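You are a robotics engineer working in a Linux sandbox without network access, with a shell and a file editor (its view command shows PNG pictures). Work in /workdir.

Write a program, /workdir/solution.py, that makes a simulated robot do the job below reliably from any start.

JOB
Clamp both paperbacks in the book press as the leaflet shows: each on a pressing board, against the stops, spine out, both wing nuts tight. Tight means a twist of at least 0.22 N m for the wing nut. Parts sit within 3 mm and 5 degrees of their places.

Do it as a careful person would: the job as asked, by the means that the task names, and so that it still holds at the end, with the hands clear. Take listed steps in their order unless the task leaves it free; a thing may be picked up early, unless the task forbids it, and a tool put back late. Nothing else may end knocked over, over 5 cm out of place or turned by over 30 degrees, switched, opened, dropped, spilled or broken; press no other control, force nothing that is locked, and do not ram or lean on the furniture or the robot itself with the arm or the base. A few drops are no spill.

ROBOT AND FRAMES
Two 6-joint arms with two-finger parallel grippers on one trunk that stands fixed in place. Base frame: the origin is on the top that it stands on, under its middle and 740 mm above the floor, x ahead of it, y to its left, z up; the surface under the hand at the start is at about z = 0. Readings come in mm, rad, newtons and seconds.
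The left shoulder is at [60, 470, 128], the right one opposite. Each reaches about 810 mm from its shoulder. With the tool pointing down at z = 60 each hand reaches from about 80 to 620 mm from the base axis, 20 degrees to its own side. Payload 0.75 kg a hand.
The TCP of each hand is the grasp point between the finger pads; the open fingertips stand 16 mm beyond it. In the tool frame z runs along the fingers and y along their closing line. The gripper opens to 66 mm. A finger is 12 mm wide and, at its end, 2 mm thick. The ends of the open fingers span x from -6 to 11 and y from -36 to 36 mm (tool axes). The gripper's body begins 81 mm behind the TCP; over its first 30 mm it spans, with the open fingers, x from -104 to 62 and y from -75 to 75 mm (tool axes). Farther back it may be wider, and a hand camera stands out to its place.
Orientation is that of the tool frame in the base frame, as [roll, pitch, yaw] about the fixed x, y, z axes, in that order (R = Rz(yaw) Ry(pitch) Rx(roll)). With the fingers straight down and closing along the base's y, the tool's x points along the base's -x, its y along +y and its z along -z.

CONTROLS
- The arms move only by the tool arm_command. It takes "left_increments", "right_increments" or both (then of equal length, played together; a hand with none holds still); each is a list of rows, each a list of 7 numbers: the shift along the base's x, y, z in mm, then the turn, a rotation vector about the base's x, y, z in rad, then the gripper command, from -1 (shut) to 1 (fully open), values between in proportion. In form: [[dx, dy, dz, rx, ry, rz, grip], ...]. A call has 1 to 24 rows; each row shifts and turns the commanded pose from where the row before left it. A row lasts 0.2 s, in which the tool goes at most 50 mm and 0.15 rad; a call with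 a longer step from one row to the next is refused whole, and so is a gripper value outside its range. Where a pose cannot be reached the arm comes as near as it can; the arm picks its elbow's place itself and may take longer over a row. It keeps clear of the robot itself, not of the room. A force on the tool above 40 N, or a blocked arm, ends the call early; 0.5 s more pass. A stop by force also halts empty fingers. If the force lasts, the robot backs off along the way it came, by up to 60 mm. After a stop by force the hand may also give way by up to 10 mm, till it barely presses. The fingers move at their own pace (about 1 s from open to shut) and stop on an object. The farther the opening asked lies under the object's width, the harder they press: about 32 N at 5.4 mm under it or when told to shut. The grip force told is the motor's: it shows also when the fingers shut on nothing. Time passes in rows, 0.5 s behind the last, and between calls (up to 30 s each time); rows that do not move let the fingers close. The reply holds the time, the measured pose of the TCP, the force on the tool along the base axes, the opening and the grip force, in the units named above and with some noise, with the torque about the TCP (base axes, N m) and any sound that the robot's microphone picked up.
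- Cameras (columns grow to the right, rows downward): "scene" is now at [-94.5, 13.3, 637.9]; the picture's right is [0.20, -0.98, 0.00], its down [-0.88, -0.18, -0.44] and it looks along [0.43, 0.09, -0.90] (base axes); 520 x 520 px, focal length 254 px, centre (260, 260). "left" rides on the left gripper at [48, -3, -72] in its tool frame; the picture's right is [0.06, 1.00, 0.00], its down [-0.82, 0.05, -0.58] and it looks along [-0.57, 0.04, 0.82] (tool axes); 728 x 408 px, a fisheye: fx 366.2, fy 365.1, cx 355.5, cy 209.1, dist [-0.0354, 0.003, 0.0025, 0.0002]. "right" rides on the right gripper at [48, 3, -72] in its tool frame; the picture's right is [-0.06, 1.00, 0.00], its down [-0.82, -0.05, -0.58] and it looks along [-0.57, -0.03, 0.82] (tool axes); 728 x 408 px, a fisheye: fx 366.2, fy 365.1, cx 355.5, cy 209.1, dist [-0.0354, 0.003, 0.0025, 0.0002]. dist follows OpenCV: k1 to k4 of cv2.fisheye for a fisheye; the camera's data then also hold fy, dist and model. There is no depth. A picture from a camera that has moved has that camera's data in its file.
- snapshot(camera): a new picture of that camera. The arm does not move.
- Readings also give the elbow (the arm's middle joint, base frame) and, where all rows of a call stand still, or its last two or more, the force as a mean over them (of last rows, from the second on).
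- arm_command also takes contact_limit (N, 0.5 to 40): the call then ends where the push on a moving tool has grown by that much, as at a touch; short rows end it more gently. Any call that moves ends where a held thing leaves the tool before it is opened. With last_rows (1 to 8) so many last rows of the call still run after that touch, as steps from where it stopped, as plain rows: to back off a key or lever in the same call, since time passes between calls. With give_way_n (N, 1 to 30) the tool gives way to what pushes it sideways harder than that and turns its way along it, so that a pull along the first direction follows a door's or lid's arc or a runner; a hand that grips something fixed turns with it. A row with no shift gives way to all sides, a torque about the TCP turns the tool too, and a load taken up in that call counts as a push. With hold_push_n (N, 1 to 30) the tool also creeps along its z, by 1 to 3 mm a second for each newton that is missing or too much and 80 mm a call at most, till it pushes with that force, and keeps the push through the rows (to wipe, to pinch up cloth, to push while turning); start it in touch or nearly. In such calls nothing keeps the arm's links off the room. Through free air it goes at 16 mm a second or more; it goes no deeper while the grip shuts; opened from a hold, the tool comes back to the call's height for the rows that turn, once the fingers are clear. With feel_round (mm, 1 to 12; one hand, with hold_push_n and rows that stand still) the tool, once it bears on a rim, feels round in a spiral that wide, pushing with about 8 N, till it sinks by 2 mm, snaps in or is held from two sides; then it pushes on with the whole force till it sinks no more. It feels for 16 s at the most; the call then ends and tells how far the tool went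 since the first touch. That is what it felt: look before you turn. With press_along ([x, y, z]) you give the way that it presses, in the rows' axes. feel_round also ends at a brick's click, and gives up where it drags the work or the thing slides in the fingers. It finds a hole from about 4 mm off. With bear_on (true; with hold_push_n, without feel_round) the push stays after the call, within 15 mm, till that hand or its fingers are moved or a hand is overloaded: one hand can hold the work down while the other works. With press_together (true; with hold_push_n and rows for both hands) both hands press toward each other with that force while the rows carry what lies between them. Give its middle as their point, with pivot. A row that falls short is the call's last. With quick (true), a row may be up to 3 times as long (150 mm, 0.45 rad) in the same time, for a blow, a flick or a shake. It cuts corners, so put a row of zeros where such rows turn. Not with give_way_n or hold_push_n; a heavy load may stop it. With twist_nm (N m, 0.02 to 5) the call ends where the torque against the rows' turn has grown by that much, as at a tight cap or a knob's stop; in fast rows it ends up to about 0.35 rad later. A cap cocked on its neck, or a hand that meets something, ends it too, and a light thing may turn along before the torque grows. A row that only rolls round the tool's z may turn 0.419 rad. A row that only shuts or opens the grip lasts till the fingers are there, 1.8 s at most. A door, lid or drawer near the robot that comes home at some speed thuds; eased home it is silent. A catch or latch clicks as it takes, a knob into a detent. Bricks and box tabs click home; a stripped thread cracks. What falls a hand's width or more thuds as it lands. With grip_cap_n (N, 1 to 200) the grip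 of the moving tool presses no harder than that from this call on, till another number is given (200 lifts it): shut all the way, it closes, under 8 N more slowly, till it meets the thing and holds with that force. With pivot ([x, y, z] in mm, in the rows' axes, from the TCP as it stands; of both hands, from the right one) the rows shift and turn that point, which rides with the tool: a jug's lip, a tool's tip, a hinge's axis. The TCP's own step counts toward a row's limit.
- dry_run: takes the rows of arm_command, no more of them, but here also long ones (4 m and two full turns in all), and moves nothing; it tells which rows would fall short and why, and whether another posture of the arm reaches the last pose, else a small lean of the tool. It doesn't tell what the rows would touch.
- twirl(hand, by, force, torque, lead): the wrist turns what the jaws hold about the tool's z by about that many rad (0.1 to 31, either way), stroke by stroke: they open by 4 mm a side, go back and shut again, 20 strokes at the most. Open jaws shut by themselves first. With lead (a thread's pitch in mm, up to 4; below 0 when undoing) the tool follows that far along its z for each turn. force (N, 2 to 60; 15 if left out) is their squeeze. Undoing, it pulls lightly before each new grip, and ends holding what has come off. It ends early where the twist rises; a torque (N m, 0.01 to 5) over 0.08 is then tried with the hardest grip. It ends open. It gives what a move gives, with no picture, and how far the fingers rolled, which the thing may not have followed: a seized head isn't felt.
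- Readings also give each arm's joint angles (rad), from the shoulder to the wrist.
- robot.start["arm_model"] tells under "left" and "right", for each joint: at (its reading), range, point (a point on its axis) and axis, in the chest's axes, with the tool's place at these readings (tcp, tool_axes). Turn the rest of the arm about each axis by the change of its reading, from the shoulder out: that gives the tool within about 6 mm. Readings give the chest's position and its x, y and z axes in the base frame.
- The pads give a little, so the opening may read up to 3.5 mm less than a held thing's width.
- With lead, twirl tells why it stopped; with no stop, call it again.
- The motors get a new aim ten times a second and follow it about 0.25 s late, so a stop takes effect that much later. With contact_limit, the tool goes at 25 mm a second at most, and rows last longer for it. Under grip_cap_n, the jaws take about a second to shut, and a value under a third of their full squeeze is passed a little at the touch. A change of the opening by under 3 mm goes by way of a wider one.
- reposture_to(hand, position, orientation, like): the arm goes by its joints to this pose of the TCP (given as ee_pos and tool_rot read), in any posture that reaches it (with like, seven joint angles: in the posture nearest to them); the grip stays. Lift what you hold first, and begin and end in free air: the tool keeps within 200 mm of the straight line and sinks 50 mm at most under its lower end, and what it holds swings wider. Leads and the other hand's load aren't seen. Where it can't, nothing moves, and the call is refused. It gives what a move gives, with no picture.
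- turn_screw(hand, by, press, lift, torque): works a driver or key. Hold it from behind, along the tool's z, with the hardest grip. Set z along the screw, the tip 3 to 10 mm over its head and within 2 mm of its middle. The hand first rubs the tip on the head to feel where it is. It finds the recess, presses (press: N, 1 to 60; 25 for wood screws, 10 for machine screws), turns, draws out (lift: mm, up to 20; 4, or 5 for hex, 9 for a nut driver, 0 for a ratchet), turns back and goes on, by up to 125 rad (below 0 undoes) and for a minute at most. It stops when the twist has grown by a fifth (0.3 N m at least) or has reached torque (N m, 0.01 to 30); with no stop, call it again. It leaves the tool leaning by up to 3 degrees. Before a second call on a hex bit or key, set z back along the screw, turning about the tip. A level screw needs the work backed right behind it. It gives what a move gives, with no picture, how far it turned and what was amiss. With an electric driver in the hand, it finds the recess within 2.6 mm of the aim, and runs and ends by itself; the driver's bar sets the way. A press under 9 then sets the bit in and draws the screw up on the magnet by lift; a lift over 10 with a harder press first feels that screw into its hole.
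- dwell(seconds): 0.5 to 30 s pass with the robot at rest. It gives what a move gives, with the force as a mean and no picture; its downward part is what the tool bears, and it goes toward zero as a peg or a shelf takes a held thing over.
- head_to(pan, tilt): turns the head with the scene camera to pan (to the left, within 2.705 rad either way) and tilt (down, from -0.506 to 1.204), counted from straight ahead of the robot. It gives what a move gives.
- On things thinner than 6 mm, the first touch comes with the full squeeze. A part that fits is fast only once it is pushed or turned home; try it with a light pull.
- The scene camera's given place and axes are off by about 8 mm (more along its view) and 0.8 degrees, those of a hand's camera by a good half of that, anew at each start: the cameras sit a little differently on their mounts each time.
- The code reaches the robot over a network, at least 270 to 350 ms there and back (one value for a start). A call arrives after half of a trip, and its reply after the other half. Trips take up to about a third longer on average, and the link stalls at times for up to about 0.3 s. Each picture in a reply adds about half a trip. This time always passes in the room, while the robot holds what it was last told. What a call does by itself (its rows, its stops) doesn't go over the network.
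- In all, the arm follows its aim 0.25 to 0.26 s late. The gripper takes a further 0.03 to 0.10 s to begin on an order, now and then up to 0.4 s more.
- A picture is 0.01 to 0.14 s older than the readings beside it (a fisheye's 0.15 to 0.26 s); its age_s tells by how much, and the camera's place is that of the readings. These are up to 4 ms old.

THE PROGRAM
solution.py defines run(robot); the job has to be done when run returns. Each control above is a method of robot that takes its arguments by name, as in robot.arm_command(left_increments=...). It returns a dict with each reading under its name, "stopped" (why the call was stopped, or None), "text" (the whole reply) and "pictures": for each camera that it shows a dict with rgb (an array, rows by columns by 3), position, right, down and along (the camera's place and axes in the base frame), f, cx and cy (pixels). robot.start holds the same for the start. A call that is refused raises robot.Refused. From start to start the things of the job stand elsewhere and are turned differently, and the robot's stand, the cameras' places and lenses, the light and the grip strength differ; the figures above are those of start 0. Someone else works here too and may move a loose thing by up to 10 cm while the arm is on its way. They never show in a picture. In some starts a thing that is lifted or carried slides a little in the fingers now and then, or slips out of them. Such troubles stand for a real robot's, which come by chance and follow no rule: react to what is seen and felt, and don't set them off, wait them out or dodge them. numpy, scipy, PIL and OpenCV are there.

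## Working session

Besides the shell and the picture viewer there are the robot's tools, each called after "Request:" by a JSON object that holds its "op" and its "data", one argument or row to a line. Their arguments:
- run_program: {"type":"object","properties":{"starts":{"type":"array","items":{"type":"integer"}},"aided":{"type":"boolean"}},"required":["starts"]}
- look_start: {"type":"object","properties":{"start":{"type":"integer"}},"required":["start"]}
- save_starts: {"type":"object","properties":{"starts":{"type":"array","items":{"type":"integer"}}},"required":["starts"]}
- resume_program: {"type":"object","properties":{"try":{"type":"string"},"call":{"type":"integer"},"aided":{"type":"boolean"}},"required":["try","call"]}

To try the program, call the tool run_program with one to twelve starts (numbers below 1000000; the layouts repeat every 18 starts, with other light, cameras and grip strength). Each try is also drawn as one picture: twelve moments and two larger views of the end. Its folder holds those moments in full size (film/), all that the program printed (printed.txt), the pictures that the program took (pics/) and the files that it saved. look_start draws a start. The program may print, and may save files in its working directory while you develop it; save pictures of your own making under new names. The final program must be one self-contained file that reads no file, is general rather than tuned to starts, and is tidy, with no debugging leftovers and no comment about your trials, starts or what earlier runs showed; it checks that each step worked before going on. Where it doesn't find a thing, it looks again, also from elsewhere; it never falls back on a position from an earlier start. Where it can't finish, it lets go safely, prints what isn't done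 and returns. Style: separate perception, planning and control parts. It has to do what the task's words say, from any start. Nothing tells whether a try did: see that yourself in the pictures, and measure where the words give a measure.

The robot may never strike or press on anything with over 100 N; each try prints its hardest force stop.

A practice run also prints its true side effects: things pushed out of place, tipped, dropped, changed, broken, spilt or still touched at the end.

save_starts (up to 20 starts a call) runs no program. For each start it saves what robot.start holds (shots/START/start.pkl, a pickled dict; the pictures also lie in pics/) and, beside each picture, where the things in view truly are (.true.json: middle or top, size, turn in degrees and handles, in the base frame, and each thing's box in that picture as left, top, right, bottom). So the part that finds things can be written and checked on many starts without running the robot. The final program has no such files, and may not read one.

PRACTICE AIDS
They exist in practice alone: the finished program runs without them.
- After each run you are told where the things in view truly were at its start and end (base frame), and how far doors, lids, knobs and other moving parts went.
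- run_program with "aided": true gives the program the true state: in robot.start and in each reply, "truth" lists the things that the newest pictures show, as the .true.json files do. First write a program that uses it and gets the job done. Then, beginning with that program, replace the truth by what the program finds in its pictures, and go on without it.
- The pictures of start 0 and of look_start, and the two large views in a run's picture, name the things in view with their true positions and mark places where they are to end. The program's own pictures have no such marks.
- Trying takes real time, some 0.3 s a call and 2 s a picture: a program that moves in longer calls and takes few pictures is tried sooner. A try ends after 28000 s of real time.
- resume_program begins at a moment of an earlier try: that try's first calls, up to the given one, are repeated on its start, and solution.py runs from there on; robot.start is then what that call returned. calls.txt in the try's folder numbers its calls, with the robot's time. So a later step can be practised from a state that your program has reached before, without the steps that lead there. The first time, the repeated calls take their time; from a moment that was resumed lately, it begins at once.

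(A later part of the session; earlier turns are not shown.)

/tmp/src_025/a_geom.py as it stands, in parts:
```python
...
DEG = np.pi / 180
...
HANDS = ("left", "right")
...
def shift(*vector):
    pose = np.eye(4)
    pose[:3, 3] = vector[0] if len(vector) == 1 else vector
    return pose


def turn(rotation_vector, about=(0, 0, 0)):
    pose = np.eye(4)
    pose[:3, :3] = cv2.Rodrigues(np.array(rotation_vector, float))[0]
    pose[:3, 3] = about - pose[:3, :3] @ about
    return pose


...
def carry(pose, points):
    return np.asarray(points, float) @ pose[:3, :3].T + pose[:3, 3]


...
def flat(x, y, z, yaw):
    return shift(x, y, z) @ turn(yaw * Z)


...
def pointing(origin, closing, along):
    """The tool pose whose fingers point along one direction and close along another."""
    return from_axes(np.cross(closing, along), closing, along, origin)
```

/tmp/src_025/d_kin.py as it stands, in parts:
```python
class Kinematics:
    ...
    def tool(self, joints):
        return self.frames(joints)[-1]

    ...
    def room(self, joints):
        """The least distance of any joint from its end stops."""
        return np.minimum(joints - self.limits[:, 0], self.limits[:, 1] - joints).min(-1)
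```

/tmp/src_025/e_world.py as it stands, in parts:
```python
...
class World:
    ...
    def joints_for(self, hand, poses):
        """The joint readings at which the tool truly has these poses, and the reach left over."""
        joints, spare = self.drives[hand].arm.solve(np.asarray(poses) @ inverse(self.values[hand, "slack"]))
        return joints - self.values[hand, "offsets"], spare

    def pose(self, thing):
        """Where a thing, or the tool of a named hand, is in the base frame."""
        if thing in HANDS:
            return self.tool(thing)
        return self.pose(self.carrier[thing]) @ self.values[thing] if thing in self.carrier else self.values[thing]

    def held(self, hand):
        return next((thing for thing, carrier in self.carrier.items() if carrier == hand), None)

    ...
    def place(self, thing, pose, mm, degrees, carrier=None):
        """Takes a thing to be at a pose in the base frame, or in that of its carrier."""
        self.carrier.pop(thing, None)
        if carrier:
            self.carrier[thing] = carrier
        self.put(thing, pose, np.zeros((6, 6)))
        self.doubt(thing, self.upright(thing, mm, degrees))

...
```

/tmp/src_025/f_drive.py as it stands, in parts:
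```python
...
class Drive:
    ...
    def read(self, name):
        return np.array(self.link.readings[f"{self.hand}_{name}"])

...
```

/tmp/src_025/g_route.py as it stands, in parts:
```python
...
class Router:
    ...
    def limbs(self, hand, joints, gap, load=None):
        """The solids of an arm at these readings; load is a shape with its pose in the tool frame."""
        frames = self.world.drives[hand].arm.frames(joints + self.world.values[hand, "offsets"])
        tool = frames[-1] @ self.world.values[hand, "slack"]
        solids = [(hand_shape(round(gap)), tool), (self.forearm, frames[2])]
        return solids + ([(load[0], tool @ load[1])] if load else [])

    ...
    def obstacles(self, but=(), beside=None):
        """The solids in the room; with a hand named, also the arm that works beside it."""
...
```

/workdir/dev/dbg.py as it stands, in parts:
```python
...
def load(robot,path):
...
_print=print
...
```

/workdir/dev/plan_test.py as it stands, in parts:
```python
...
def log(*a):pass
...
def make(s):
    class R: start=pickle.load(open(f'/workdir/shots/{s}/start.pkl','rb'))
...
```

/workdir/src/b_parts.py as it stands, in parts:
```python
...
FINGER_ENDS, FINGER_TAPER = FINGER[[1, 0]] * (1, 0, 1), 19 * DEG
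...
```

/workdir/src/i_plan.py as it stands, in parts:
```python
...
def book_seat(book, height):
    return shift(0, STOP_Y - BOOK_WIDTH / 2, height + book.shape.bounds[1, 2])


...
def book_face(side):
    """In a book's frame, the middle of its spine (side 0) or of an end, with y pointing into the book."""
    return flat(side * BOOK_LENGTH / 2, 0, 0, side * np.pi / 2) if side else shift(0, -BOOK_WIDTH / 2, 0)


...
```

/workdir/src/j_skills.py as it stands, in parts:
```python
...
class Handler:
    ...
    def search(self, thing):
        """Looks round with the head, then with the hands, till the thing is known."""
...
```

```bash
cd /workdir && cat > /tmp/l.py <<'EOF'
exec(open('/workdir/dev/plan_test.py').read())
import re
j,_=make(0)
nums=lambda s:[float(x) for x in re.findall(r'-?\d+\.?\d*',s)]
for d in sorted(glob.glob('/workdir/runs/02[567]_start*')):
    L=open(d+'/log.txt').read().split('\n');recs=[]
    if os.path.exists(d+'/drive.pkl'):
        f=open(d+'/drive.pkl','rb')
        while True:
            try: recs.append(pickle.load(f))
            except EOFError: break
    plan=last=None;yaw=0
    for l in L:
        if ' press OK' in l: yaw=float(re.search(r'yaw (-?[\d.]+)',l).group(1))
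        if re.search('PLAN (green|pink).*final',l): plan=re.search(r"\('(\w+)', 'grasp', \[(\d*)\]",l).groups()
        if re.search('see (left|right) (green|pink).*held',l): held=nums(l.split('held')[1])
        if re.search('in press (green|pink)',l): last=nums(l)
        if re.search('INSPECT (green|pink)',l) and plan and last:
            a=nums(l);R=turn(-yaw*DEG*Z);arm=j.world.drives[plan[0]].arm;tip=lambda q:carry(R@arm.tool(q),16*Z)
            rs=[r for r in recs if last[0]<r['n']<=a[0]]
            path=' '.join('%5.1f'%(tip(r['q'])-tip(rs[0]['q0']))[0] for r in rs)
            _print(d[-7:],l.split()[-9 if 0 else 0][:0],plan[0][0],'g%-2s'%plan[1],'held x %5.1f z %5.1f rot %5.1f'%(held[0],held[2],held[5]),'x0 %4.1f'%last[1],'dx %5.1f'%(a[1]-last[1]),'yaw %4.1f'%a[6],'|',path);plan=last=None
EOF
python /tmp/l.py
```

```text
start23  l g10 held x   0.1 z   0.6 rot  -0.4 x0 -0.2 dx  -3.8 yaw -1.4 |   1.0   1.0   1.0   1.0  -0.5  -4.6  -2.6   1.6   2.5
start24  l g10 held x  -0.8 z  -0.2 rot   0.3 x0 -0.3 dx   1.5 yaw  1.0 |   0.1  -0.6   0.0   0.8   1.5   4.7   4.2   1.8   0.5  -1.6
start24  l g3  held x  -0.9 z  -0.2 rot   0.7 x0 -0.6 dx  -1.0 yaw  1.2 |   0.8   0.7   0.1   0.1  -0.4   2.0   2.1   2.6  -0.1
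start26  l g10 held x  -1.1 z  -0.0 rot  -0.6 x0 -0.0 dx   0.4 yaw -0.6 |  -1.7  -0.6   0.0   0.4  -0.4  -3.1  -2.3  -1.6  -1.5
start26  l g10 held x  -1.0 z  -0.1 rot   0.2 x0  0.4 dx   7.2 yaw -2.1 |   0.2   1.0  -0.7  -1.1  -5.0  -2.5  -0.2  -1.3  -1.0
start27  r g8  held x  -1.8 z   2.8 rot   0.3 x0  0.3 dx  -0.7 yaw -0.4 |  -0.0  -0.3  -0.0  -0.0   0.3  -1.8   0.4   1.3   0.9  27.1
start27  r g6  held x  -2.8 z   0.2 rot   0.6 x0 -1.6 dx   4.0 yaw -0.8 |   2.0   1.5   1.2   0.3   1.0   2.1  36.1
start29  l g10 held x   0.2 z   0.0 rot  -0.4 x0 -0.3 dx  -0.7 yaw -1.9 |  -0.2   1.4   1.0  -1.2   0.1  -3.7  -0.0  -0.4   1.9
start29  l g10 held x   1.1 z   0.3 rot  -0.3 x0  1.5 dx  -1.7 yaw -1.0 |  -2.2  -1.4  -1.5  -0.7  -1.8  -5.0  -0.9  -2.7  -3.3  -2.0
start30  l g10 held x  -1.8 z   1.5 rot  -0.5 x0  0.5 dx  -1.7 yaw -1.2 |  -0.7  -2.0   0.9   1.1  -1.3  -3.0  -0.5   1.7   0.9
start30  l g10 held x   1.2 z   0.5 rot  -0.7 x0  0.3 dx  -1.4 yaw -2.6 |   1.4  -1.0   1.0   1.2  -1.8  -3.2  -2.5  -2.0   7.0   5.6
start31  r g3  held x  -1.5 z   0.0 rot   0.8 x0 -0.9 dx   4.1 yaw  0.8 |   1.2   2.2   0.3   2.5   0.6   1.6   0.7  -1.1  -0.1
start31  r g2  held x  -2.0 z  -0.5 rot  -0.2 x0  0.1 dx  -0.2 yaw -0.0 |   0.2  -0.0   1.1   1.2   1.4  -5.9 -17.6
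start32  l g10 held x  -0.6 z  -0.3 rot  -0.2 x0 -0.5 dx   2.2 yaw  0.6 |   0.7   0.3   1.6   3.7   2.6   0.9
start32  l g10 held x   2.0 z  -0.4 rot  -0.1 x0 -2.3 dx   3.2 yaw  0.5 |   2.8   1.3   1.9   1.6   3.5   4.1   3.4   6.4   4.0  -1.6  -4.0  -2.4  -3.7  -4.0
start34  l g3  held x   0.5 z   0.2 rot  -0.3 x0 -0.3 dx   0.5 yaw  0.5 |  -1.2  -1.8   1.7   1.5  -1.1  -2.3  -4.0  -5.6  -5.5
start34  r g7  held x  -2.5 z   0.3 rot   1.3 x0  0.8 dx  -4.7 yaw  0.4 |  -0.6  -1.5  -1.8  -1.6  -1.1  -2.2  -2.2  -1.9  32.0
start35  r g3  held x  -2.8 z   1.0 rot   0.5 x0 -0.6 dx  -0.6 yaw  1.3 |   2.7   0.7  -0.7   2.3   1.6   4.6   4.7   3.0   2.4  -2.1
start38  r g3  held x  -1.0 z  -0.3 rot  -0.1 x0 -0.1 dx   0.4 yaw  0.3 |   0.4  -0.2  -0.7  -0.7  -0.5   1.6  -0.6  -1.7  -0.7   1.4
start38  r g3  held x  -0.0 z   0.2 rot   0.8 x0 -1.5 dx   0.8 yaw -0.1 |   2.4   2.0   1.9   1.1   1.3   3.7   3.0   2.8  -3.3  -2.7
start15  r g4  held x  -5.0 z  -0.8 rot   0.4 x0 -0.5 dx  -1.5 yaw  0.9 | 
start22  l g10 held x  -0.4 z   0.5 rot  -0.9 x0  0.3 dx  -4.8 yaw -0.7 | 
start23  l g10 held x  -1.7 z   0.2 rot   0.2 x0  1.8 dx  -5.4 yaw -0.0 | 
start24  l g10 held x   0.4 z   0.3 rot  -0.2 x0 -0.6 dx  -1.4 yaw  1.1 | 
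start26  l g3  held x  -0.3 z   0.2 rot   0.5 x0  0.5 dx  -1.3 yaw -0.2 | 
start29  l g10 held x  -0.2 z  -0.5 rot  -0.8 x0  1.1 dx   7.2 yaw -2.1 | 
start32  l g10 held x  -0.4 z   0.1 rot  -0.3 x0 -0.8 dx  -4.1 yaw -1.6 | 
start35  r g3  held x  -2.1 z   0.7 rot   1.0 x0 -0.5 dx  -0.3 yaw  0.1 | 
_start7  r g4  held x   0.7 z  -0.3 rot  -0.2 x0 -2.0 dx   2.5 yaw  0.2 | 
start36  l g10 held x   1.8 z   0.0 rot  -1.0 x0 -0.3 dx  -1.4 yaw -1.5 |   1.3   1.6   0.0  -2.0  -6.2  -3.5  -2.9  -1.4
start36  l g10 held x   0.2 z   0.3 rot   0.0 x0  0.6 dx   2.9 yaw -2.0 |  -2.3   0.3  -0.6  -2.0   0.2  -1.6   1.5  -1.0  -0.6
start40  l g10 held x  -0.7 z   0.6 rot  -1.1 x0  1.6 dx  -3.0 yaw -1.2 |  -2.8  -1.4  -1.7  -1.6  -2.3  -5.9  -2.5  -1.0   0.0
start40  l g10 held x   0.4 z  -1.1 rot   0.1 x0  1.0 dx  -3.5 yaw -2.0 |  -1.5  -2.4  -5.8  -2.4  -1.0  -1.4
start41  l g10 held x  -1.9 z   0.3 rot   0.8 x0  1.6 dx  -1.0 yaw -0.9 |  -3.5  -0.4  -0.7  -3.7   0.8  -0.0  -0.4   1.6   2.5
start41  l g10 held x   2.3 z   0.3 rot  -0.5 x0 -0.3 dx  -2.4 yaw -0.5 |  -0.5   0.4   2.5   0.9  -0.3  -2.5  -2.4  -1.7  -1.9
start42  l g10 held x  -0.1 z   0.1 rot   0.4 x0 -0.6 dx   1.3 yaw  0.5 |  -0.9  -0.4   0.7   1.4   1.4   4.4   3.2   1.3  -1.8
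start42  l g10 held x  -2.3 z  -0.1 rot   0.5 x0  0.6 dx   2.7 yaw  1.2 |  -0.4  -0.4  -1.1  -0.5   0.7   5.2   1.8   0.1  -1.0
start43  r g4  held x   1.6 z  -0.2 rot   1.4 x0 -0.5 dx   0.1 yaw -1.5 |   0.6   0.9   1.4   0.3   0.7  -2.1  -1.4   0.3   3.0
start43  r g3  held x  -5.1 z   0.5 rot   4.2 x0 -0.3 dx   0.7 yaw -0.2 |  -0.4   0.7  -0.1  -1.0  -1.5  -0.9  -2.5
start44  l g3  held x   0.4 z  -0.4 rot   1.1 x0 -0.0 dx  -1.5 yaw -0.8 |  -0.2  -0.1  -0.5  -3.3  -1.3  -0.5   0.9
start44  l g10 held x   0.4 z  -0.3 rot  -0.2 x0 -0.2 dx   2.2 yaw -0.7 |  -2.1   0.6  -0.0  -1.4   0.1   0.7   2.1
start46  r g4  held x   0.3 z  -0.7 rot  -0.3 x0 -0.9 dx   5.0 yaw  0.1 |  -0.4  -1.6   0.9   3.4   4.7   2.5   3.9   3.4
start46  r g3  held x  -1.3 z   0.6 rot   0.3 x0 -0.5 dx  -1.2 yaw  1.1 |  -0.3   1.4   1.7   1.3   0.3  -1.6  -2.1   0.9   1.8
start47  l g10 held x  -2.2 z  -0.2 rot  -1.7 x0  0.0 dx  -3.3 yaw -1.1 |   1.0   1.0   0.8   0.1  -2.0  -7.7  -4.2  -1.0   2.0
start47  l g10 held x   2.0 z   0.5 rot  -1.6 x0 -0.3 dx  -2.7 yaw -0.8 |   0.8   1.1   1.3   0.1  -1.0  -4.7  -3.1   1.2   1.0
start49  r g3  held x  -1.3 z  -0.6 rot  -0.2 x0 -1.5 dx   1.1 yaw  0.7 |   0.4   2.8   3.2   1.2   0.1   1.0  -1.3  -0.4  -1.4
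start49  r g2  held x  -0.4 z  -0.8 rot  -0.2 x0 -0.4 dx   2.6 yaw  1.6 |   0.4   0.2   0.7   0.6   2.2   5.0   3.1   2.1  -0.2
start50  l g10 held x   1.9 z   0.4 rot  -1.5 x0  0.9 dx  -3.2 yaw -1.2 |  -0.1  -2.6  -2.0  -1.0  -0.4  -0.9   0.2  -0.1  -1.9
start50  l g10 held x   1.7 z  -0.2 rot  -0.5 x0 -0.5 dx   1.6 yaw -1.2 |   0.0   0.7   1.2   1.9   2.6   0.8
start51  r g4  held x  -1.2 z  -1.4 rot   0.1 x0 -1.3 dx   3.3 yaw  0.5 |   2.5   1.6  -0.1   0.0   0.5   1.4   0.0   1.2  -0.9
start51  r g3  held x  -2.3 z   0.0 rot  -0.2 x0  0.5 dx  -2.7 yaw  1.5 |  -0.9   0.8   1.0  -1.7  -1.8   0.1  -1.1  -4.0  -4.2
start53  r g3  held x  -1.0 z   0.4 rot  -0.0 x0 -0.5 dx   1.2 yaw  2.0 |   1.6   7.1   6.9   1.5  -0.2
start53  r g3  held x  -1.1 z   0.1 rot   0.1 x0  0.2 dx   3.5 yaw  0.3 |   1.5   4.0   4.8   1.1  -0.4
```

```bash
cd /workdir && cat > /tmp/q.py <<'EOF'
exec(open('/workdir/dev/plan_test.py').read())
for s,side in((17,1),(8,-1),(5,-1)):
    j,bare=make(s);w=j.world;P=w.pose(j.press)
    for book,h in ((j.books[0],59),(j.books[1],88)):
        w.place(j.boards[0],flat(0,0,h-9,0),1,1,j.press);w.place(book,book_seat(book,h),1,1,j.press)
        face=P@book_seat(book,h)@book_face(side)
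        for flip in (1,-1):
          for hand in HANDS:
            o=[]
            for lean in (0,-10,-20,-30,-40):
                tool=turn(lean*DEG*X)@pointing(0*Z,-flip*X,-Z)
                bulge=12*max(np.tan((FINGER_TAPER if flip>0 else 11*DEG)-lean*DEG),0)
                tool=shift((0,-bulge,-2)-carry(tool,FINGER_ENDS[int(flip<0)]))@tool
                T=np.array([face@tool,face@shift(0,-10,0)@tool])
                q,sp=w.joints_for(hand,T);room=min(j.router.room(j.router.limbs(hand,x,34),j.router.obstacles([book]),-6) for x in q)
                o.append('%4.0f %.1f %3.0f'%(sp.min(),w.drives[hand].arm.room(q).min(),room))
            _print(s,h,flip,hand[0],' | '.join(o))
EOF
python /tmp/q.py
```

```text
17 59 1 l  -28 0.1  -2 |   -2 0.1   7 |   24 0.4   7 |   48 0.5   7 |   68 0.5  -2
17 59 1 r  -20 0.1  -9 |   -3 0.1   5 |   13 0.3   7 |   28 0.4   7 |   41 0.4  -2
17 59 -1 l  -30 0.1  -0 |   -4 0.1   7 |   22 0.4   8 |   47 0.5   7 |   69 0.5   7
17 59 -1 r  -21 0.1 -10 |   -4 0.1   4 |   12 0.3   8 |   27 0.4   7 |   41 0.4   7
17 88 1 l  -35 0.1  -3 |   -9 0.1   3 |   16 0.4   6 |   41 0.5   5 |   62 0.5   5
17 88 1 r  -27 0.1  -6 |  -10 0.1  -1 |    6 0.3   6 |   21 0.4   5 |   35 0.4   5
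17 88 -1 l  -37 0.1  -4 |  -11 0.1   3 |   15 0.4   6 |   40 0.5   6 |   62 0.6   6
17 88 -1 r  -29 0.1  -7 |  -12 0.1  -2 |    5 0.3   6 |   21 0.4   6 |   35 0.4   6
8 59 1 l   29 0.0   8 |   63 0.0   8 |   97 0.1   7 |  130 0.1   7 |  160 0.3  -2
8 59 1 r  -46 0.1 -12 |  -52 0.1  -8 |  -57 0.1  -3 |  -63 0.0  -2 |  -67 0.0 -16
8 59 -1 l   26 0.4   8 |   60 0.6   8 |   95 0.7   8 |  129 0.8   7 |  160 0.8   7
8 59 -1 r  -46 0.1 -12 |  -52 0.1  -8 |  -57 0.1  -4 |  -63 0.0  -6 |  -68 0.0  -5
8 88 1 l   21 0.0   6 |   55 0.0   6 |   89 0.1   6 |  122 0.1   5 |  152 0.2   5
8 88 1 r  -53 0.1  -2 |  -59 0.1  -2 |  -64 0.1   2 |  -68 0.1   6 |  -72 0.0  -0
8 88 -1 l   18 0.4   7 |   52 0.6   6 |   87 0.7   6 |  121 0.8   6 |  153 0.9   6
8 88 -1 r  -53 0.1  -3 |  -59 0.1  -2 |  -64 0.1   2 |  -69 0.1   6 |  -73 0.0   3
5 59 1 l    4 0.2   8 |   22 0.4   8 |   39 0.5   7 |   55 0.5   7 |   68 0.5  -2
5 59 1 r  -58 0.1  -8 |  -32 0.1  -6 |   -7 0.1   3 |   17 0.3   7 |   37 0.4  -2
5 59 -1 l    3 0.2   8 |   21 0.4   8 |   38 0.5   8 |   54 0.5   7 |   68 0.5   7
5 59 -1 r  -60 0.1  -8 |  -34 0.1  -4 |   -8 0.1   6 |   16 0.3   7 |   38 0.4   7
5 88 1 l   -3 0.2   5 |   14 0.4   6 |   31 0.5   6 |   48 0.5   5 |   62 0.5   5
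5 88 1 r  -65 0.1  -4 |  -39 0.1  -4 |  -14 0.1   2 |   10 0.3   5 |   31 0.4   5
5 88 -1 l   -5 0.2   4 |   13 0.4   6 |   30 0.5   6 |   47 0.5   6 |   62 0.6   6
5 88 -1 r  -67 0.1  -4 |  -41 0.1  -4 |  -15 0.1   2 |    9 0.3   6 |   32 0.4   6
```

```bash
cd /workdir && for s in 43 47; do echo == $s; grep -nE "STEP [678]|PLAN wing|PRINT|STOPPED|SOUND|CLEAR|EXAMINE|SCAN" runs/027_start$s/log.txt | awk '/STEP 6/{p=1} p' | sed -e 's/np.float64//g' -e 's/  */ /g' | cut -c1-210 | head -44; done
```

```text
== 43
330:[273] STEP 6 screw_on t 670.1 cpu 96
332:[277] EXAMINE [('wing ', [374, -266, 19], -93, (1.0)), ('wing ', [422, -259, 16], 128, (1.0))]
333:[277] PLAN wing nut places 0 0.2s ('right', 'grasp', [2], 'final', array([322.8, 46.4, 128.9, -0.4, -0.3, 129.4]))
437:[366] STEP 7 screw_on t 897.3 cpu 126
439:[366] PLAN wing nut places 0 0.1s ('right', 'grasp', [5], 'final', array([154.8, 109.9, 127.6, -0. , -0.5, 24.4]))
442:[370] PLAN wing nut places 0 0.1s None
445:[373] SCAN [('press', [240, 79, 67], -21), ('parts', [358, -168, 16], -89), ('leafl', [618, 188, 133], -85), ('wing ', [382, -173, 24], 154)]
446:[373] PLAN wing nut places 3521 2.0s None
447:[373] PRINT Trouble: no hand can bring the wing nut to its place.
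448:[373] CLEAR left at [264.8 496.6 305.3] F [6. 0.9 2.1] T [ 0.02 -0.18 -0.05] gap 23.7 0.0
449:[374] CLEAR right at [ 268.3 -498.5 308.8] F [6.3 0.5 5.5] T [-0.03 0.27 -0.03] gap 60.0 0.0
451:[377] SCAN [('press', [240, 79, 67], -21), ('parts', [358, -168, 16], -89), ('leafl', [618, 188, 133], -85), ('wing ', [388, -162, 18], -130)]
452:[380] EXAMINE [('wing ', [324, 47, 135], -168, (1.0)), ('wing ', [381, -173, 19], -26, (1.0))]
453:[380] PLAN wing nut places 0 0.1s None
456:[383] SCAN [('press', [240, 79, 67], -21), ('parts', [358, -168, 16], -89), ('leafl', [618, 188, 133], -85), ('wing ', [381, -173, 20], -26)]
457:[383] PLAN wing nut places 3526 2.1s None
458:[383] PRINT Trouble: no hand can bring the wing nut to its place.
459:[383] CLEAR left at [263.2 497. 305.8] F [2. 0.3 1.6] T [ 0. -0.03 -0.02] gap 23.7 0.0
460:[384] CLEAR right at [ 265.6 -496.9 301.9] F [7.9 0.2 2.1] T [ 0. -0.25 -0.01] gap 66.3 0.1
462:[387] SCAN [('press', [240, 79, 67], -21), ('parts', [358, -168, 16], -89), ('leafl', [618, 188, 133], -85), ('wing ', [388, -162, 17], -130)]
463:[389] EXAMINE [('wing ', [324, 47, 135], -168, (1.0)), ('wing ', [382, -173, 17], -26, (1.0))]
464:[389] PLAN wing nut places 0 0.1s None
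467:[392] SCAN [('press', [240, 79, 67], -21), ('parts', [358, -168, 16], -89), ('leafl', [618, 188, 133], -85), ('wing ', [382, -173, 17], -26)]
468:[392] PLAN wing nut places 3497 2.0s None
469:[392] PRINT Trouble: no hand can bring the wing nut to its place.
470:[392] CLEAR left at [262.9 497. 306.2] F [1.3 0.6 0.4] T [0.01 0.03 0.02] gap 23.7 0.0
471:[393] CLEAR right at [ 267.1 -499.4 300.1] F [ 7. -0.4 2.6] T [ 0.02 -0.22 0.04] gap 66.3 0.0
473:[396] SCAN [('press', [240, 79, 67], -21), ('parts', [358, -168, 16], -89), ('leafl', [618, 188, 133], -85), ('wing ', [389, -164, 19], 37)]
474:[398] EXAMINE [('wing ', [324, 47, 135], -168, (1.0)), ('wing ', [381, -172, 19], 154, (1.0))]
475:[398] PLAN wing nut places 0 0.1s None
478:[401] SCAN [('press', [240, 79, 67], -21), ('parts', [358, -168, 16], -89), ('leafl', [618, 188, 133], -85), ('wing ', [381, -173, 20], 154)]
479:[401] PLAN wing nut places 3522 2.1s None
480:[401] PRINT Trouble: no hand can bring the wing nut to its place.
481:[401] CLEAR left at [262.7 497. 306.4] F [0.4 0.5 0.8] T [ 0.03 0.02 -0.02] gap 23.7 0.0
482:[402] CLEAR right at [ 267.3 -498.5 302.2] F [ 8. -0.1 2.7] T [ 0. -0.27 -0.02] gap 66.3 0.0
483:[403] STEP 8 park t 1002.1 cpu 159
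485:[403] PRINT Not done: screw on the second wing nut, tighten the wing nuts.
== 47
358:[332] STEP 6 screw_on t 801.3 cpu 120
360:[337] EXAMINE [('wing ', [347, -202, 18], -170, (1.0)), ('wing ', [526, -214, 10], 76, (-0.43))]
361:[337] PLAN wing nut places 0 0.1s ('right', 'grasp', [9], 'final', array([232. , 103.7, 128. , -0.3, -0.1, 145.4]))
488:[450] STEP 7 screw_on t 1107.0 cpu 157
490:[450] PLAN wing nut places 0 0.0s None
493:[454] SCAN [('parts', [355, -153, 15], -90), ('leafl', [634, 164, 133], -90), ('press', [322, 96, 67], 175), ('wing ', [526, -216, 9], 76)]
494:[454] PLAN wing nut places 3548 2.3s ('right', 'grasp', [21], 'via', array([100. , -90. , 12.5, 66.1, 114.5, 70.2]))
506:[476] PLAN wing nut places 0 0.1s ('left', 'grasp', [11], 'final', array([411. , 88.8, 128.8, 0.1, -0.2, -34.6]))
513:[490] SCAN [('parts', [355, -153, 15], -90), ('leafl', [634, 164, 133], -90), ('press', [322, 96, 67], 175), ('wing ', [108, -86, 12], 122)]
514:[493] EXAMINE [('wing ', [231, 103, 134], -178, (1.0))]
516:[496] SCAN [('parts', [355, -153, 15], -90), ('leafl', [634, 164, 133], -90), ('press', [322, 96, 67], 175), ('wing ', [110, -87, 7], 121)]
517:[498] EXAMINE [('wing ', [231, 103, 134], -178, (1.0))]
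519:[501] SCAN [('parts', [355, -153, 15], -90), ('leafl', [634, 164, 133], -85), ('press', [322, 96, 67], 175), ('wing ', [109, -86, 10], 119)]
520:[503] EXAMINE [('wing ', [232, 103, 134], -178, (1.0))]
522:[506] SCAN [('parts', [355, -153, 15], -90), ('leafl', [642, 164, 133], -85), ('press', [322, 96, 67], 175), ('wing ', [112, -86, 3], 121)]
523:[508] EXAMINE [('wing ', [232, 103, 134], -178, (1.0))]
524:[512] EXAMINE [('wing ', [232, 103, 134], -178, (1.0))]
525:[515] EXAMINE [('wing ', [232, 103, 134], -178, (1.0))]
526:[518] EXAMINE [('wing ', [232, 103, 134], -178, (1.0))]
527:[521] EXAMINE [('wing ', [232, 103, 134], -178, (1.0))]
528:[524] EXAMINE [('wing ', [232, 103, 134], -178, (1.0))]
529:[526] EXAMINE [('wing ', [232, 103, 134], -178, (1.0))]
530:[529] EXAMINE [('wing ', [232, 103, 134], -178, (1.0)), ('wing ', [107, -75, 2], 122, (-0.51))]
531:[529] PLAN wing nut places 0 0.0s None
534:[532] SCAN [('parts', [355, -153, 15], -90), ('leafl', [634, 164, 133], -90), ('press', [322, 96, 67], 175), ('wing ', [109, -86, 8], 122)]
535:[534] EXAMINE [('wing ', [232, 103, 134], -178, (1.0))]
537:[537] SCAN [('parts', [355, -153, 15], -90), ('leafl', [634, 164, 133], -90), ('press', [322, 96, 67], 175), ('wing ', [106, -87, 23], -53)]
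538:[539] EXAMINE [('wing ', [232, 103, 134], -178, (1.0))]
540:[542] SCAN [('parts', [355, -153, 15], -90), ('leafl', [634, 164, 133], -85), ('press', [322, 96, 67], 175), ('wing ', [109, -86, 16], 127)]
541:[544] EXAMINE [('wing ', [232, 103, 134], -178, (1.0))]
543:[547] SCAN [('parts', [355, -153, 15], -90), ('leafl', [642, 164, 133], -85), ('press', [322, 96, 67], 175), ('wing ', [106, -87, 19], 124)]
544:[549] EXAMINE [('wing ', [232, 103, 134], -178, (1.0))]
545:[552] EXAMINE [('wing ', [232, 103, 134], -178, (1.0))]
546:[555] EXAMINE [('wing ', [232, 103, 134], -178, (1.0))]
547:[558] EXAMINE [('wing ', [232, 103, 134], -178, (1.0))]
548:[561] EXAMINE [('wing ', [232, 103, 134], -178, (1.0))]
549:[564] EXAMINE [('wing ', [232, 103, 134], -178, (1.0))]
550:[566] EXAMINE [('wing ', [232, 103, 134], -178, (1.0))]
551:[569] EXAMINE [('wing ', [232, 103, 134], -178, (1.0)), ('wing ', [107, -80, 3], 125, (-0.43))]
552:[569] PLAN wing nut places 3311 1.7s None
553:[569] PRINT Trouble: no hand can bring the wing nut to its place.
554:[569] CLEAR left at [267.7 497.9 301.3] F [ 4.7 -0.3 -3.8] T [-0.03 -0.27 0.02] gap 65.8 0.1
555:[570] CLEAR right at [ 262.8 -407.1 197.4] F [3.7 0.5 2.9] T [ 0.03 0.18 -0.05] gap 66.0 0.1
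557:[576] SCAN [('parts', [355, -153, 15], -90), ('leafl', [634, 164, 133], -90), ('press', [322, 96, 67], 175), ('wing ', [102, -86, 28], -68)]
```

```bash
cd /workdir && sed -n 494,512p runs/027_start47/log.txt | cut -c1-220; sed -n 557,640p runs/027_start47/log.txt | grep -vE "SCAN|see scene" | cut -c1-200 | head -50; ls runs/027_start47/pics | sed -n '1,3p'; ls runs/027_start47/ov_04[5-9]* runs/027_start47/ov_050*
```

```text
[454] PLAN wing nut places 3548 2.3s ('right', 'grasp', [21], 'via', array([100. , -90. ,  12.5,  66.1, 114.5,  70.2]))
[458]  see right wing nut OK (140 0.75 0.49) chi 2 d [-0.8 -0.4 -2.1 -1.6 -1.5  0. ] at [ 523.8 -215.8    9.8] yaw 75.0 up [ 50.4 -13.5 -23.7] 
[458]  see right parts holder OK (339 0.94 0.52) chi 5 d [ 0.8 -1.4 -0.1  0.4  0.1  0.1] at [ 354.9 -152.7   15.5] yaw -89.6 up [-0.2  0.  57.3] 
[460]  see right wing nut OK (101 0.70 0.60) (92 0.71 0.62) chi 1 d [-0.4  0.4 -0.3  0.5 -0.3 -0.1] at [ 524.6 -215.8    9.5] yaw 74.7 up [ 50.2 -13.8 -24. ] 
[460]  see right parts holder OK (160 0.84 0.10) chi 2 d [-0.1 -0.3 -0.5  0.2  0.  -0.2] at [ 354.9 -152.8   15.5] yaw -89.6 up [-0.2  0.1 57.3] 
[462]  see right wing nut OK (92 0.65 0.61) (131 0.56 0.58) chi 1 d [-0.3  0.6 -0.1  1.  -0.1 -0. ] at [ 524.8 -215.8    9.7] yaw 74.7 up [ 49.9 -13.7 -24.5] 
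[462]  see right parts holder OK (89 0.94 0.05) chi 2 d [-0.1 -0.4  0.6 -0.2 -0.  -0.1] at [ 354.9 -152.8   15.5] yaw -89.7 up [-0.2  0.1 57.3] 
[468]  see right wing nut OK (84 0.56 0.36) (84 0.61 0.36) chi 2 d [-0.   0.1 -0.5  3.   1.1 -0.5] at [ 521.6 -217.    42.3] yaw 76.3 up [ 48.9 -12.2 -27.2] held [-0.3  1.2 -1.9  2.6  1.1 -0.3]
[468] hold right at [ 526.7 -218.2   51.3]  F [-3.9 -1.1 -8.7] T [ 0.14 -0.41  0.01] gap 42.1 33.6
[471]  see right wing nut OK (86 0.62 0.23) (82 0.70 0.32) chi 3 d [-0.3 -0.3  0.1  1.4 -0.1  0.8] at [108.4 -80.6  57.7] yaw 119.0 up [ 44.2  25.3 -26.3] held [-0.4  1.2 -1.9  3.4  1.   0.3]
[471] hold right at [112.7 -78.2  67. ]  F [1.1 3.  6.4] T [-0.44  0.06 -0.03] gap 42.0 32.8
[476]  see right wing nut OK (137 0.66 0.61) (138 0.64 0.60) chi 0 d [ 0.3  0.4 -0.4 -0.4 -0.3 -0. ] at [109.  -84.3   7.7] yaw 119.7 up [ 44.4  25.3 -25.8] 
[476] PLAN wing nut places 0 0.1s ('left', 'grasp', [11], 'final', array([411. ,  88.8, 128.8,   0.1,  -0.2, -34.6]))
[482]  see left wing nut OK (140 0.75 0.43) chi 3 d [-1.2  0.3  1.9 -0.6  0.4 -0.1] at [109.8 -84.4   7.6] yaw 119.9 up [ 44.4  25.5 -25.6] 
[482]  see left parts holder OK (130 0.92 0.86) chi 6 d [-1.5 -0.2 -0.7  0.4  0.2 -0.1] at [ 354.7 -152.8   15.3] yaw -89.8 up [-0.3  0.  57.3] 
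[484]  see left wing nut OK (144 0.55 0.40) (154 0.66 0.42) chi 22 d [0.1 0.2 1.5 5.  0.9 0.7] at [110.2 -85.3   7.8] yaw 120.0 up [ 43.5  25.3 -27.4] 
[484]  see left parts holder OK (46 0.57 0.61) chi 0 d [ 0.2  0.1  0.2  0.1  0.1 -0.1] at [ 354.8 -152.8   15.3] yaw -89.8 up [-0.3  0.  57.3] 
[486]  see left wing nut FAIL (150 0.55 0.41) (156 0.60 0.38) chi 2 d [-0.   0.3  0.1  0.7  0.4  0.1] at [110.1 -85.3   7.7] yaw 120.1 up [ 43.5  25.3 -27.4] 
[490]  see scene press OK (402 0.91 0.64) chi 0 d [-0.3 -0.1 -0.   0.  -0.   0. ] at [321.5  95.9  67. ] yaw 175.3 up [-0.3 -0.  57.3] 
[578] EXAMINE [('wing ', [232, 103, 134], -178, np.float64(1.0))]
[583] EXAMINE [('wing ', [232, 103, 134], -178, np.float64(1.0))]
[588] EXAMINE [('wing ', [232, 103, 134], -178, np.float64(1.0))]
[593] EXAMINE [('wing ', [232, 103, 134], -178, np.float64(1.0))]
[596] EXAMINE [('wing ', [232, 103, 134], -178, np.float64(1.0))]
[599] EXAMINE [('wing ', [232, 103, 134], -178, np.float64(1.0))]
[602] EXAMINE [('wing ', [232, 103, 134], -178, np.float64(1.0))]
[605] EXAMINE [('wing ', [232, 103, 134], -178, np.float64(1.0))]
[608] EXAMINE [('wing ', [232, 103, 134], -178, np.float64(1.0))]
[610] EXAMINE [('wing ', [232, 103, 134], -178, np.float64(1.0))]
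[613] EXAMINE [('wing ', [232, 103, 134], -178, np.float64(1.0)), ('wing ', [110, -82, 6], 125, np.float64(-0.48))]
[613] PLAN wing nut places 0 0.2s None
[618] EXAMINE [('wing ', [232, 103, 134], -178, np.float64(1.0))]
[623] EXAMINE [('wing ', [232, 103, 134], -178, np.float64(1.0))]
[628] EXAMINE [('wing ', [232, 103, 134], -178, np.float64(1.0))]
[633] EXAMINE [('wing ', [232, 103, 134], -178, np.float64(1.0))]
[636] EXAMINE [('wing ', [232, 103, 134], -178, np.float64(1.0))]
[639] EXAMINE [('wing ', [232, 103, 134], -178, np.float64(1.0))]
[642] EXAMINE [('wing ', [232, 103, 134], -178, np.float64(1.0))]
[645] EXAMINE [('wing ', [232, 103, 134], -178, np.float64(1.0))]
[648] EXAMINE [('wing ', [232, 103, 134], -178, np.float64(1.0)), ('wing ', [106, -12, 61], -146, np.float64(1.0))]
[648] PLAN wing nut places 3306 1.6s ('left', 'grasp', [0], 'final', array([ 412. ,   88.4,  128.9,    0.3,   -0.2, -109.7]))
[651]  see left wing nut FAIL (151 0.05 -0.00) (150 0.04 0.00) chi 0 d [ 6.   1.  -1.7  0.2  0.1  0. ] at [106.1 -12.1  60.9] yaw -146.4 up [-1.2 -4.1 57.1] 
[657] EXAMINE [('wing ', [232, 103, 134], -178, np.float64(1.0))]
[662] EXAMINE [('wing ', [232, 103, 134], -178, np.float64(1.0)), ('wing ', [111, -84, 9], 120, np.float64(-0.53))]
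[662] PLAN wing nut places 0 0.1s ('left', 'grasp', [20], 'final', array([412.1,  88.4, 128.9,   0.1,  -0.3, -19.7]))
[667]  see left wing nut OK (154 0.66 0.54) (155 0.68 0.53) chi 3 d [-1.5 -2.3  1.4 -0.1 -0.5 -0.7] at [111.  -84.4   6.8] yaw 119.6 up [ 42.7  23.2 -30.4] 
[667]  see left parts holder OK (71 0.87 0.92) chi 2 d [-0.9  0.5 -0.7  0.2  0.1  0.3] at [ 355.5 -153.2   15.2] yaw -89.8 up [-0.3  0.  57.3] 
[669]  see left wing nut FAIL (155 0.54 0.49) (155 0.60 0.52) chi 1 d [-0.4  0.6  0.2 -0.9  0.1  0.2] at [110.7 -84.7   7.4] yaw 119.5 up [ 42.7  23.1 -30.4] 
[675] EXAMINE [('wing ', [232, 103, 134], -178, np.float64(1.0)), ('wing ', [111, -84, 8], 119, np.float64(-0.52))]
[675] PLAN wing nut places 0 0.1s ('left', 'grasp', [20], 'final', array([412. ,  88.4, 129. ,   0.1,  -0.3, -19.7]))
[679]  see left wing nut OK (152 0.66 0.55) (155 0.65 0.51) chi 1 d [-0.6 -1.3  0.7 -0.6  0.4  0.2] at [111.3 -84.3   6.9] yaw 119.3 up [ 43.3  23.1 -29.5] 
[679]  see left parts holder OK (71 0.86 0.94) chi 1 d [-0.5  0.1 -0.5  0.1  0.1  0.1] at [ 355.5 -153.2   15.2] yaw -89.8 up [-0.4  0.  57.3] 
[681]  see left wing nut FAIL (155 0.51 0.47) (158 0.56 0.47) chi 1 d [-0.3  0.2  0.1 -0.6  0.3  0.2] at [111.3 -84.6   7.3] yaw 119.2 up [ 43.4  23.1 -29.5] 
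[687] EXAMINE [('wing ', [232, 103, 134], -178, np.float64(1.0))]
[692] EXAMINE [('wing ', [232, 103, 134], -178, np.float64(1.0))]
[697] EXAMINE [('wing ', [232, 103, 134], -178, np.float64(1.0))]
[702] EXAMINE [('wing ', [232, 103, 134], -178, np.float64(1.0))]
[706] EXAMINE [('wing ', [232, 103, 134], -178, np.float64(1.0))]
[709] EXAMINE [('wing ', [232, 103, 134], -178, np.float64(1.0))]
[712] EXAMINE [('wing ', [232, 103, 134], -178, np.float64(1.0))]
[715] EXAMINE [('wing ', [232, 103, 134], -178, np.float64(1.0))]
[718] EXAMINE [('wing ', [232, 103, 134], -178, np.float64(1.0))]
[720] EXAMINE [('wing ', [232, 103, 134], -178, np.float64(1.0))]
[723] EXAMINE [('wing ', [232, 103, 134], -178, np.float64(1.0))]
[726] EXAMINE [('wing ', [232, 103, 134], -178, np.float64(1.0))]
[730] EXAMINE [('wing ', [232, 103, 134], -178, np.float64(1.0))]
[733] EXAMINE [('wing ', [232, 103, 134], -178, np.float64(1.0))]
[737] EXAMINE [('wing ', [232, 103, 134], -178, np.float64(1.0))]
[739] EXAMINE [('wing ', [232, 103, 134], -178, np.float64(1.0))]
000_left.json
000_left.png
000_right.json
runs/027_start47/ov_0454_scene.jpg
runs/027_start47/ov_0458_right.jpg
runs/027_start47/ov_0460_right.jpg
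runs/027_start47/ov_0462_right.jpg
runs/027_start47/ov_0468_right.jpg
runs/027_start47/ov_0471_right.jpg
runs/027_start47/ov_0476_right.jpg
runs/027_start47/ov_0482_left.jpg
runs/027_start47/ov_0484_left.jpg
runs/027_start47/ov_0486_left.jpg
runs/027_start47/ov_0490_scene.jpg
runs/027_start47/ov_0496_scene.jpg
runs/027_start47/ov_0501_scene.jpg
runs/027_start47/ov_0506_scene.jpg
```

```bash
cd /workdir && cat dev/mont.py dev/crop.py; python - <<'EOF'
import cv2,numpy as np
d='/workdir/runs/027_start47/'
out=[]
for n in ('0462_right','0476_right','0484_left','0486_left','0669_left','0681_left'):
    im=cv2.imread(d+'ov_%s.jpg'%n)
    m=((im[...,2]>200)&(im[...,1]<70)).nonzero()
    y,x=int(np.median(m[0])),int(np.median(m[1]))
    hsv=cv2.cvtColor(im,cv2.COLOR_BGR2HSV);m=((hsv[...,0]>15)&(hsv[...,0]<35)&(hsv[...,1]>130)).nonzero()
    y,x=int(np.median(m[0])),int(np.median(m[1]))
    p=cv2.copyMakeBorder(im,100,100,100,100,0)[y+20:y+180,x+10:x+190]
    out.append(cv2.resize(p,None,fx=2.6,fy=2.6,interpolation=cv2.INTER_CUBIC))
cv2.imwrite('/tmp/m.png',np.vstack([np.hstack(out[:3]),np.hstack(out[3:])]))
EOF
```

```text
import sys,glob
from PIL import Image,ImageDraw
# usage: mont.py out cols scale rot files...
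out,cols,sc,rot=sys.argv[1],int(sys.argv[2]),float(sys.argv[3]),int(sys.argv[4])
fs=sys.argv[5:]
ims=[]
for f in fs:
    im=Image.open(f).convert('RGB')
    if rot and im.size[0]!=im.size[1]: im=im.rotate(rot)
    im=im.resize((int(im.size[0]*sc),int(im.size[1]*sc)),Image.LANCZOS)
    ImageDraw.Draw(im).text((3,3),f.split('/')[-1],fill=(255,255,0))
    ims.append(im)
W=max(i.size[0] for i in ims);H=max(i.size[1] for i in ims)
M=Image.new('RGB',(W*cols,H*((len(ims)+cols-1)//cols)))
for k,i in enumerate(ims): M.paste(i,(W*(k%cols),H*(k//cols)))
M.save(out)
import sys
from PIL import Image,ImageDraw
# crop.py out scale x0 y0 x1 y1 files...  (hand pictures from pics/ are turned by 180 like the overlays)
out,sc=sys.argv[1],int(sys.argv[2]);box=tuple(map(int,sys.argv[3:7]));ims=[]
for f in sys.argv[7:]:
    im=Image.open(f).convert('RGB')
    if '/pics/' in f and im.size[0]!=im.size[1]: im=im.rotate(180)
    im=im.crop(box);im=im.resize((im.size[0]*sc,im.size[1]*sc),Image.BICUBIC);ImageDraw.Draw(im).text((3,3),f.split('/')[-1],fill=(255,255,0));ims.append(im)
n=max(1,1500//ims[0].size[0]);W,H=ims[0].size
M=Image.new('RGB',(W*min(n,len(ims)),H*((len(ims)+n-1)//n)))
for k,i in enumerate(ims): M.paste(i,(W*(k%n),H*(k//n)))
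M.save(out)
```

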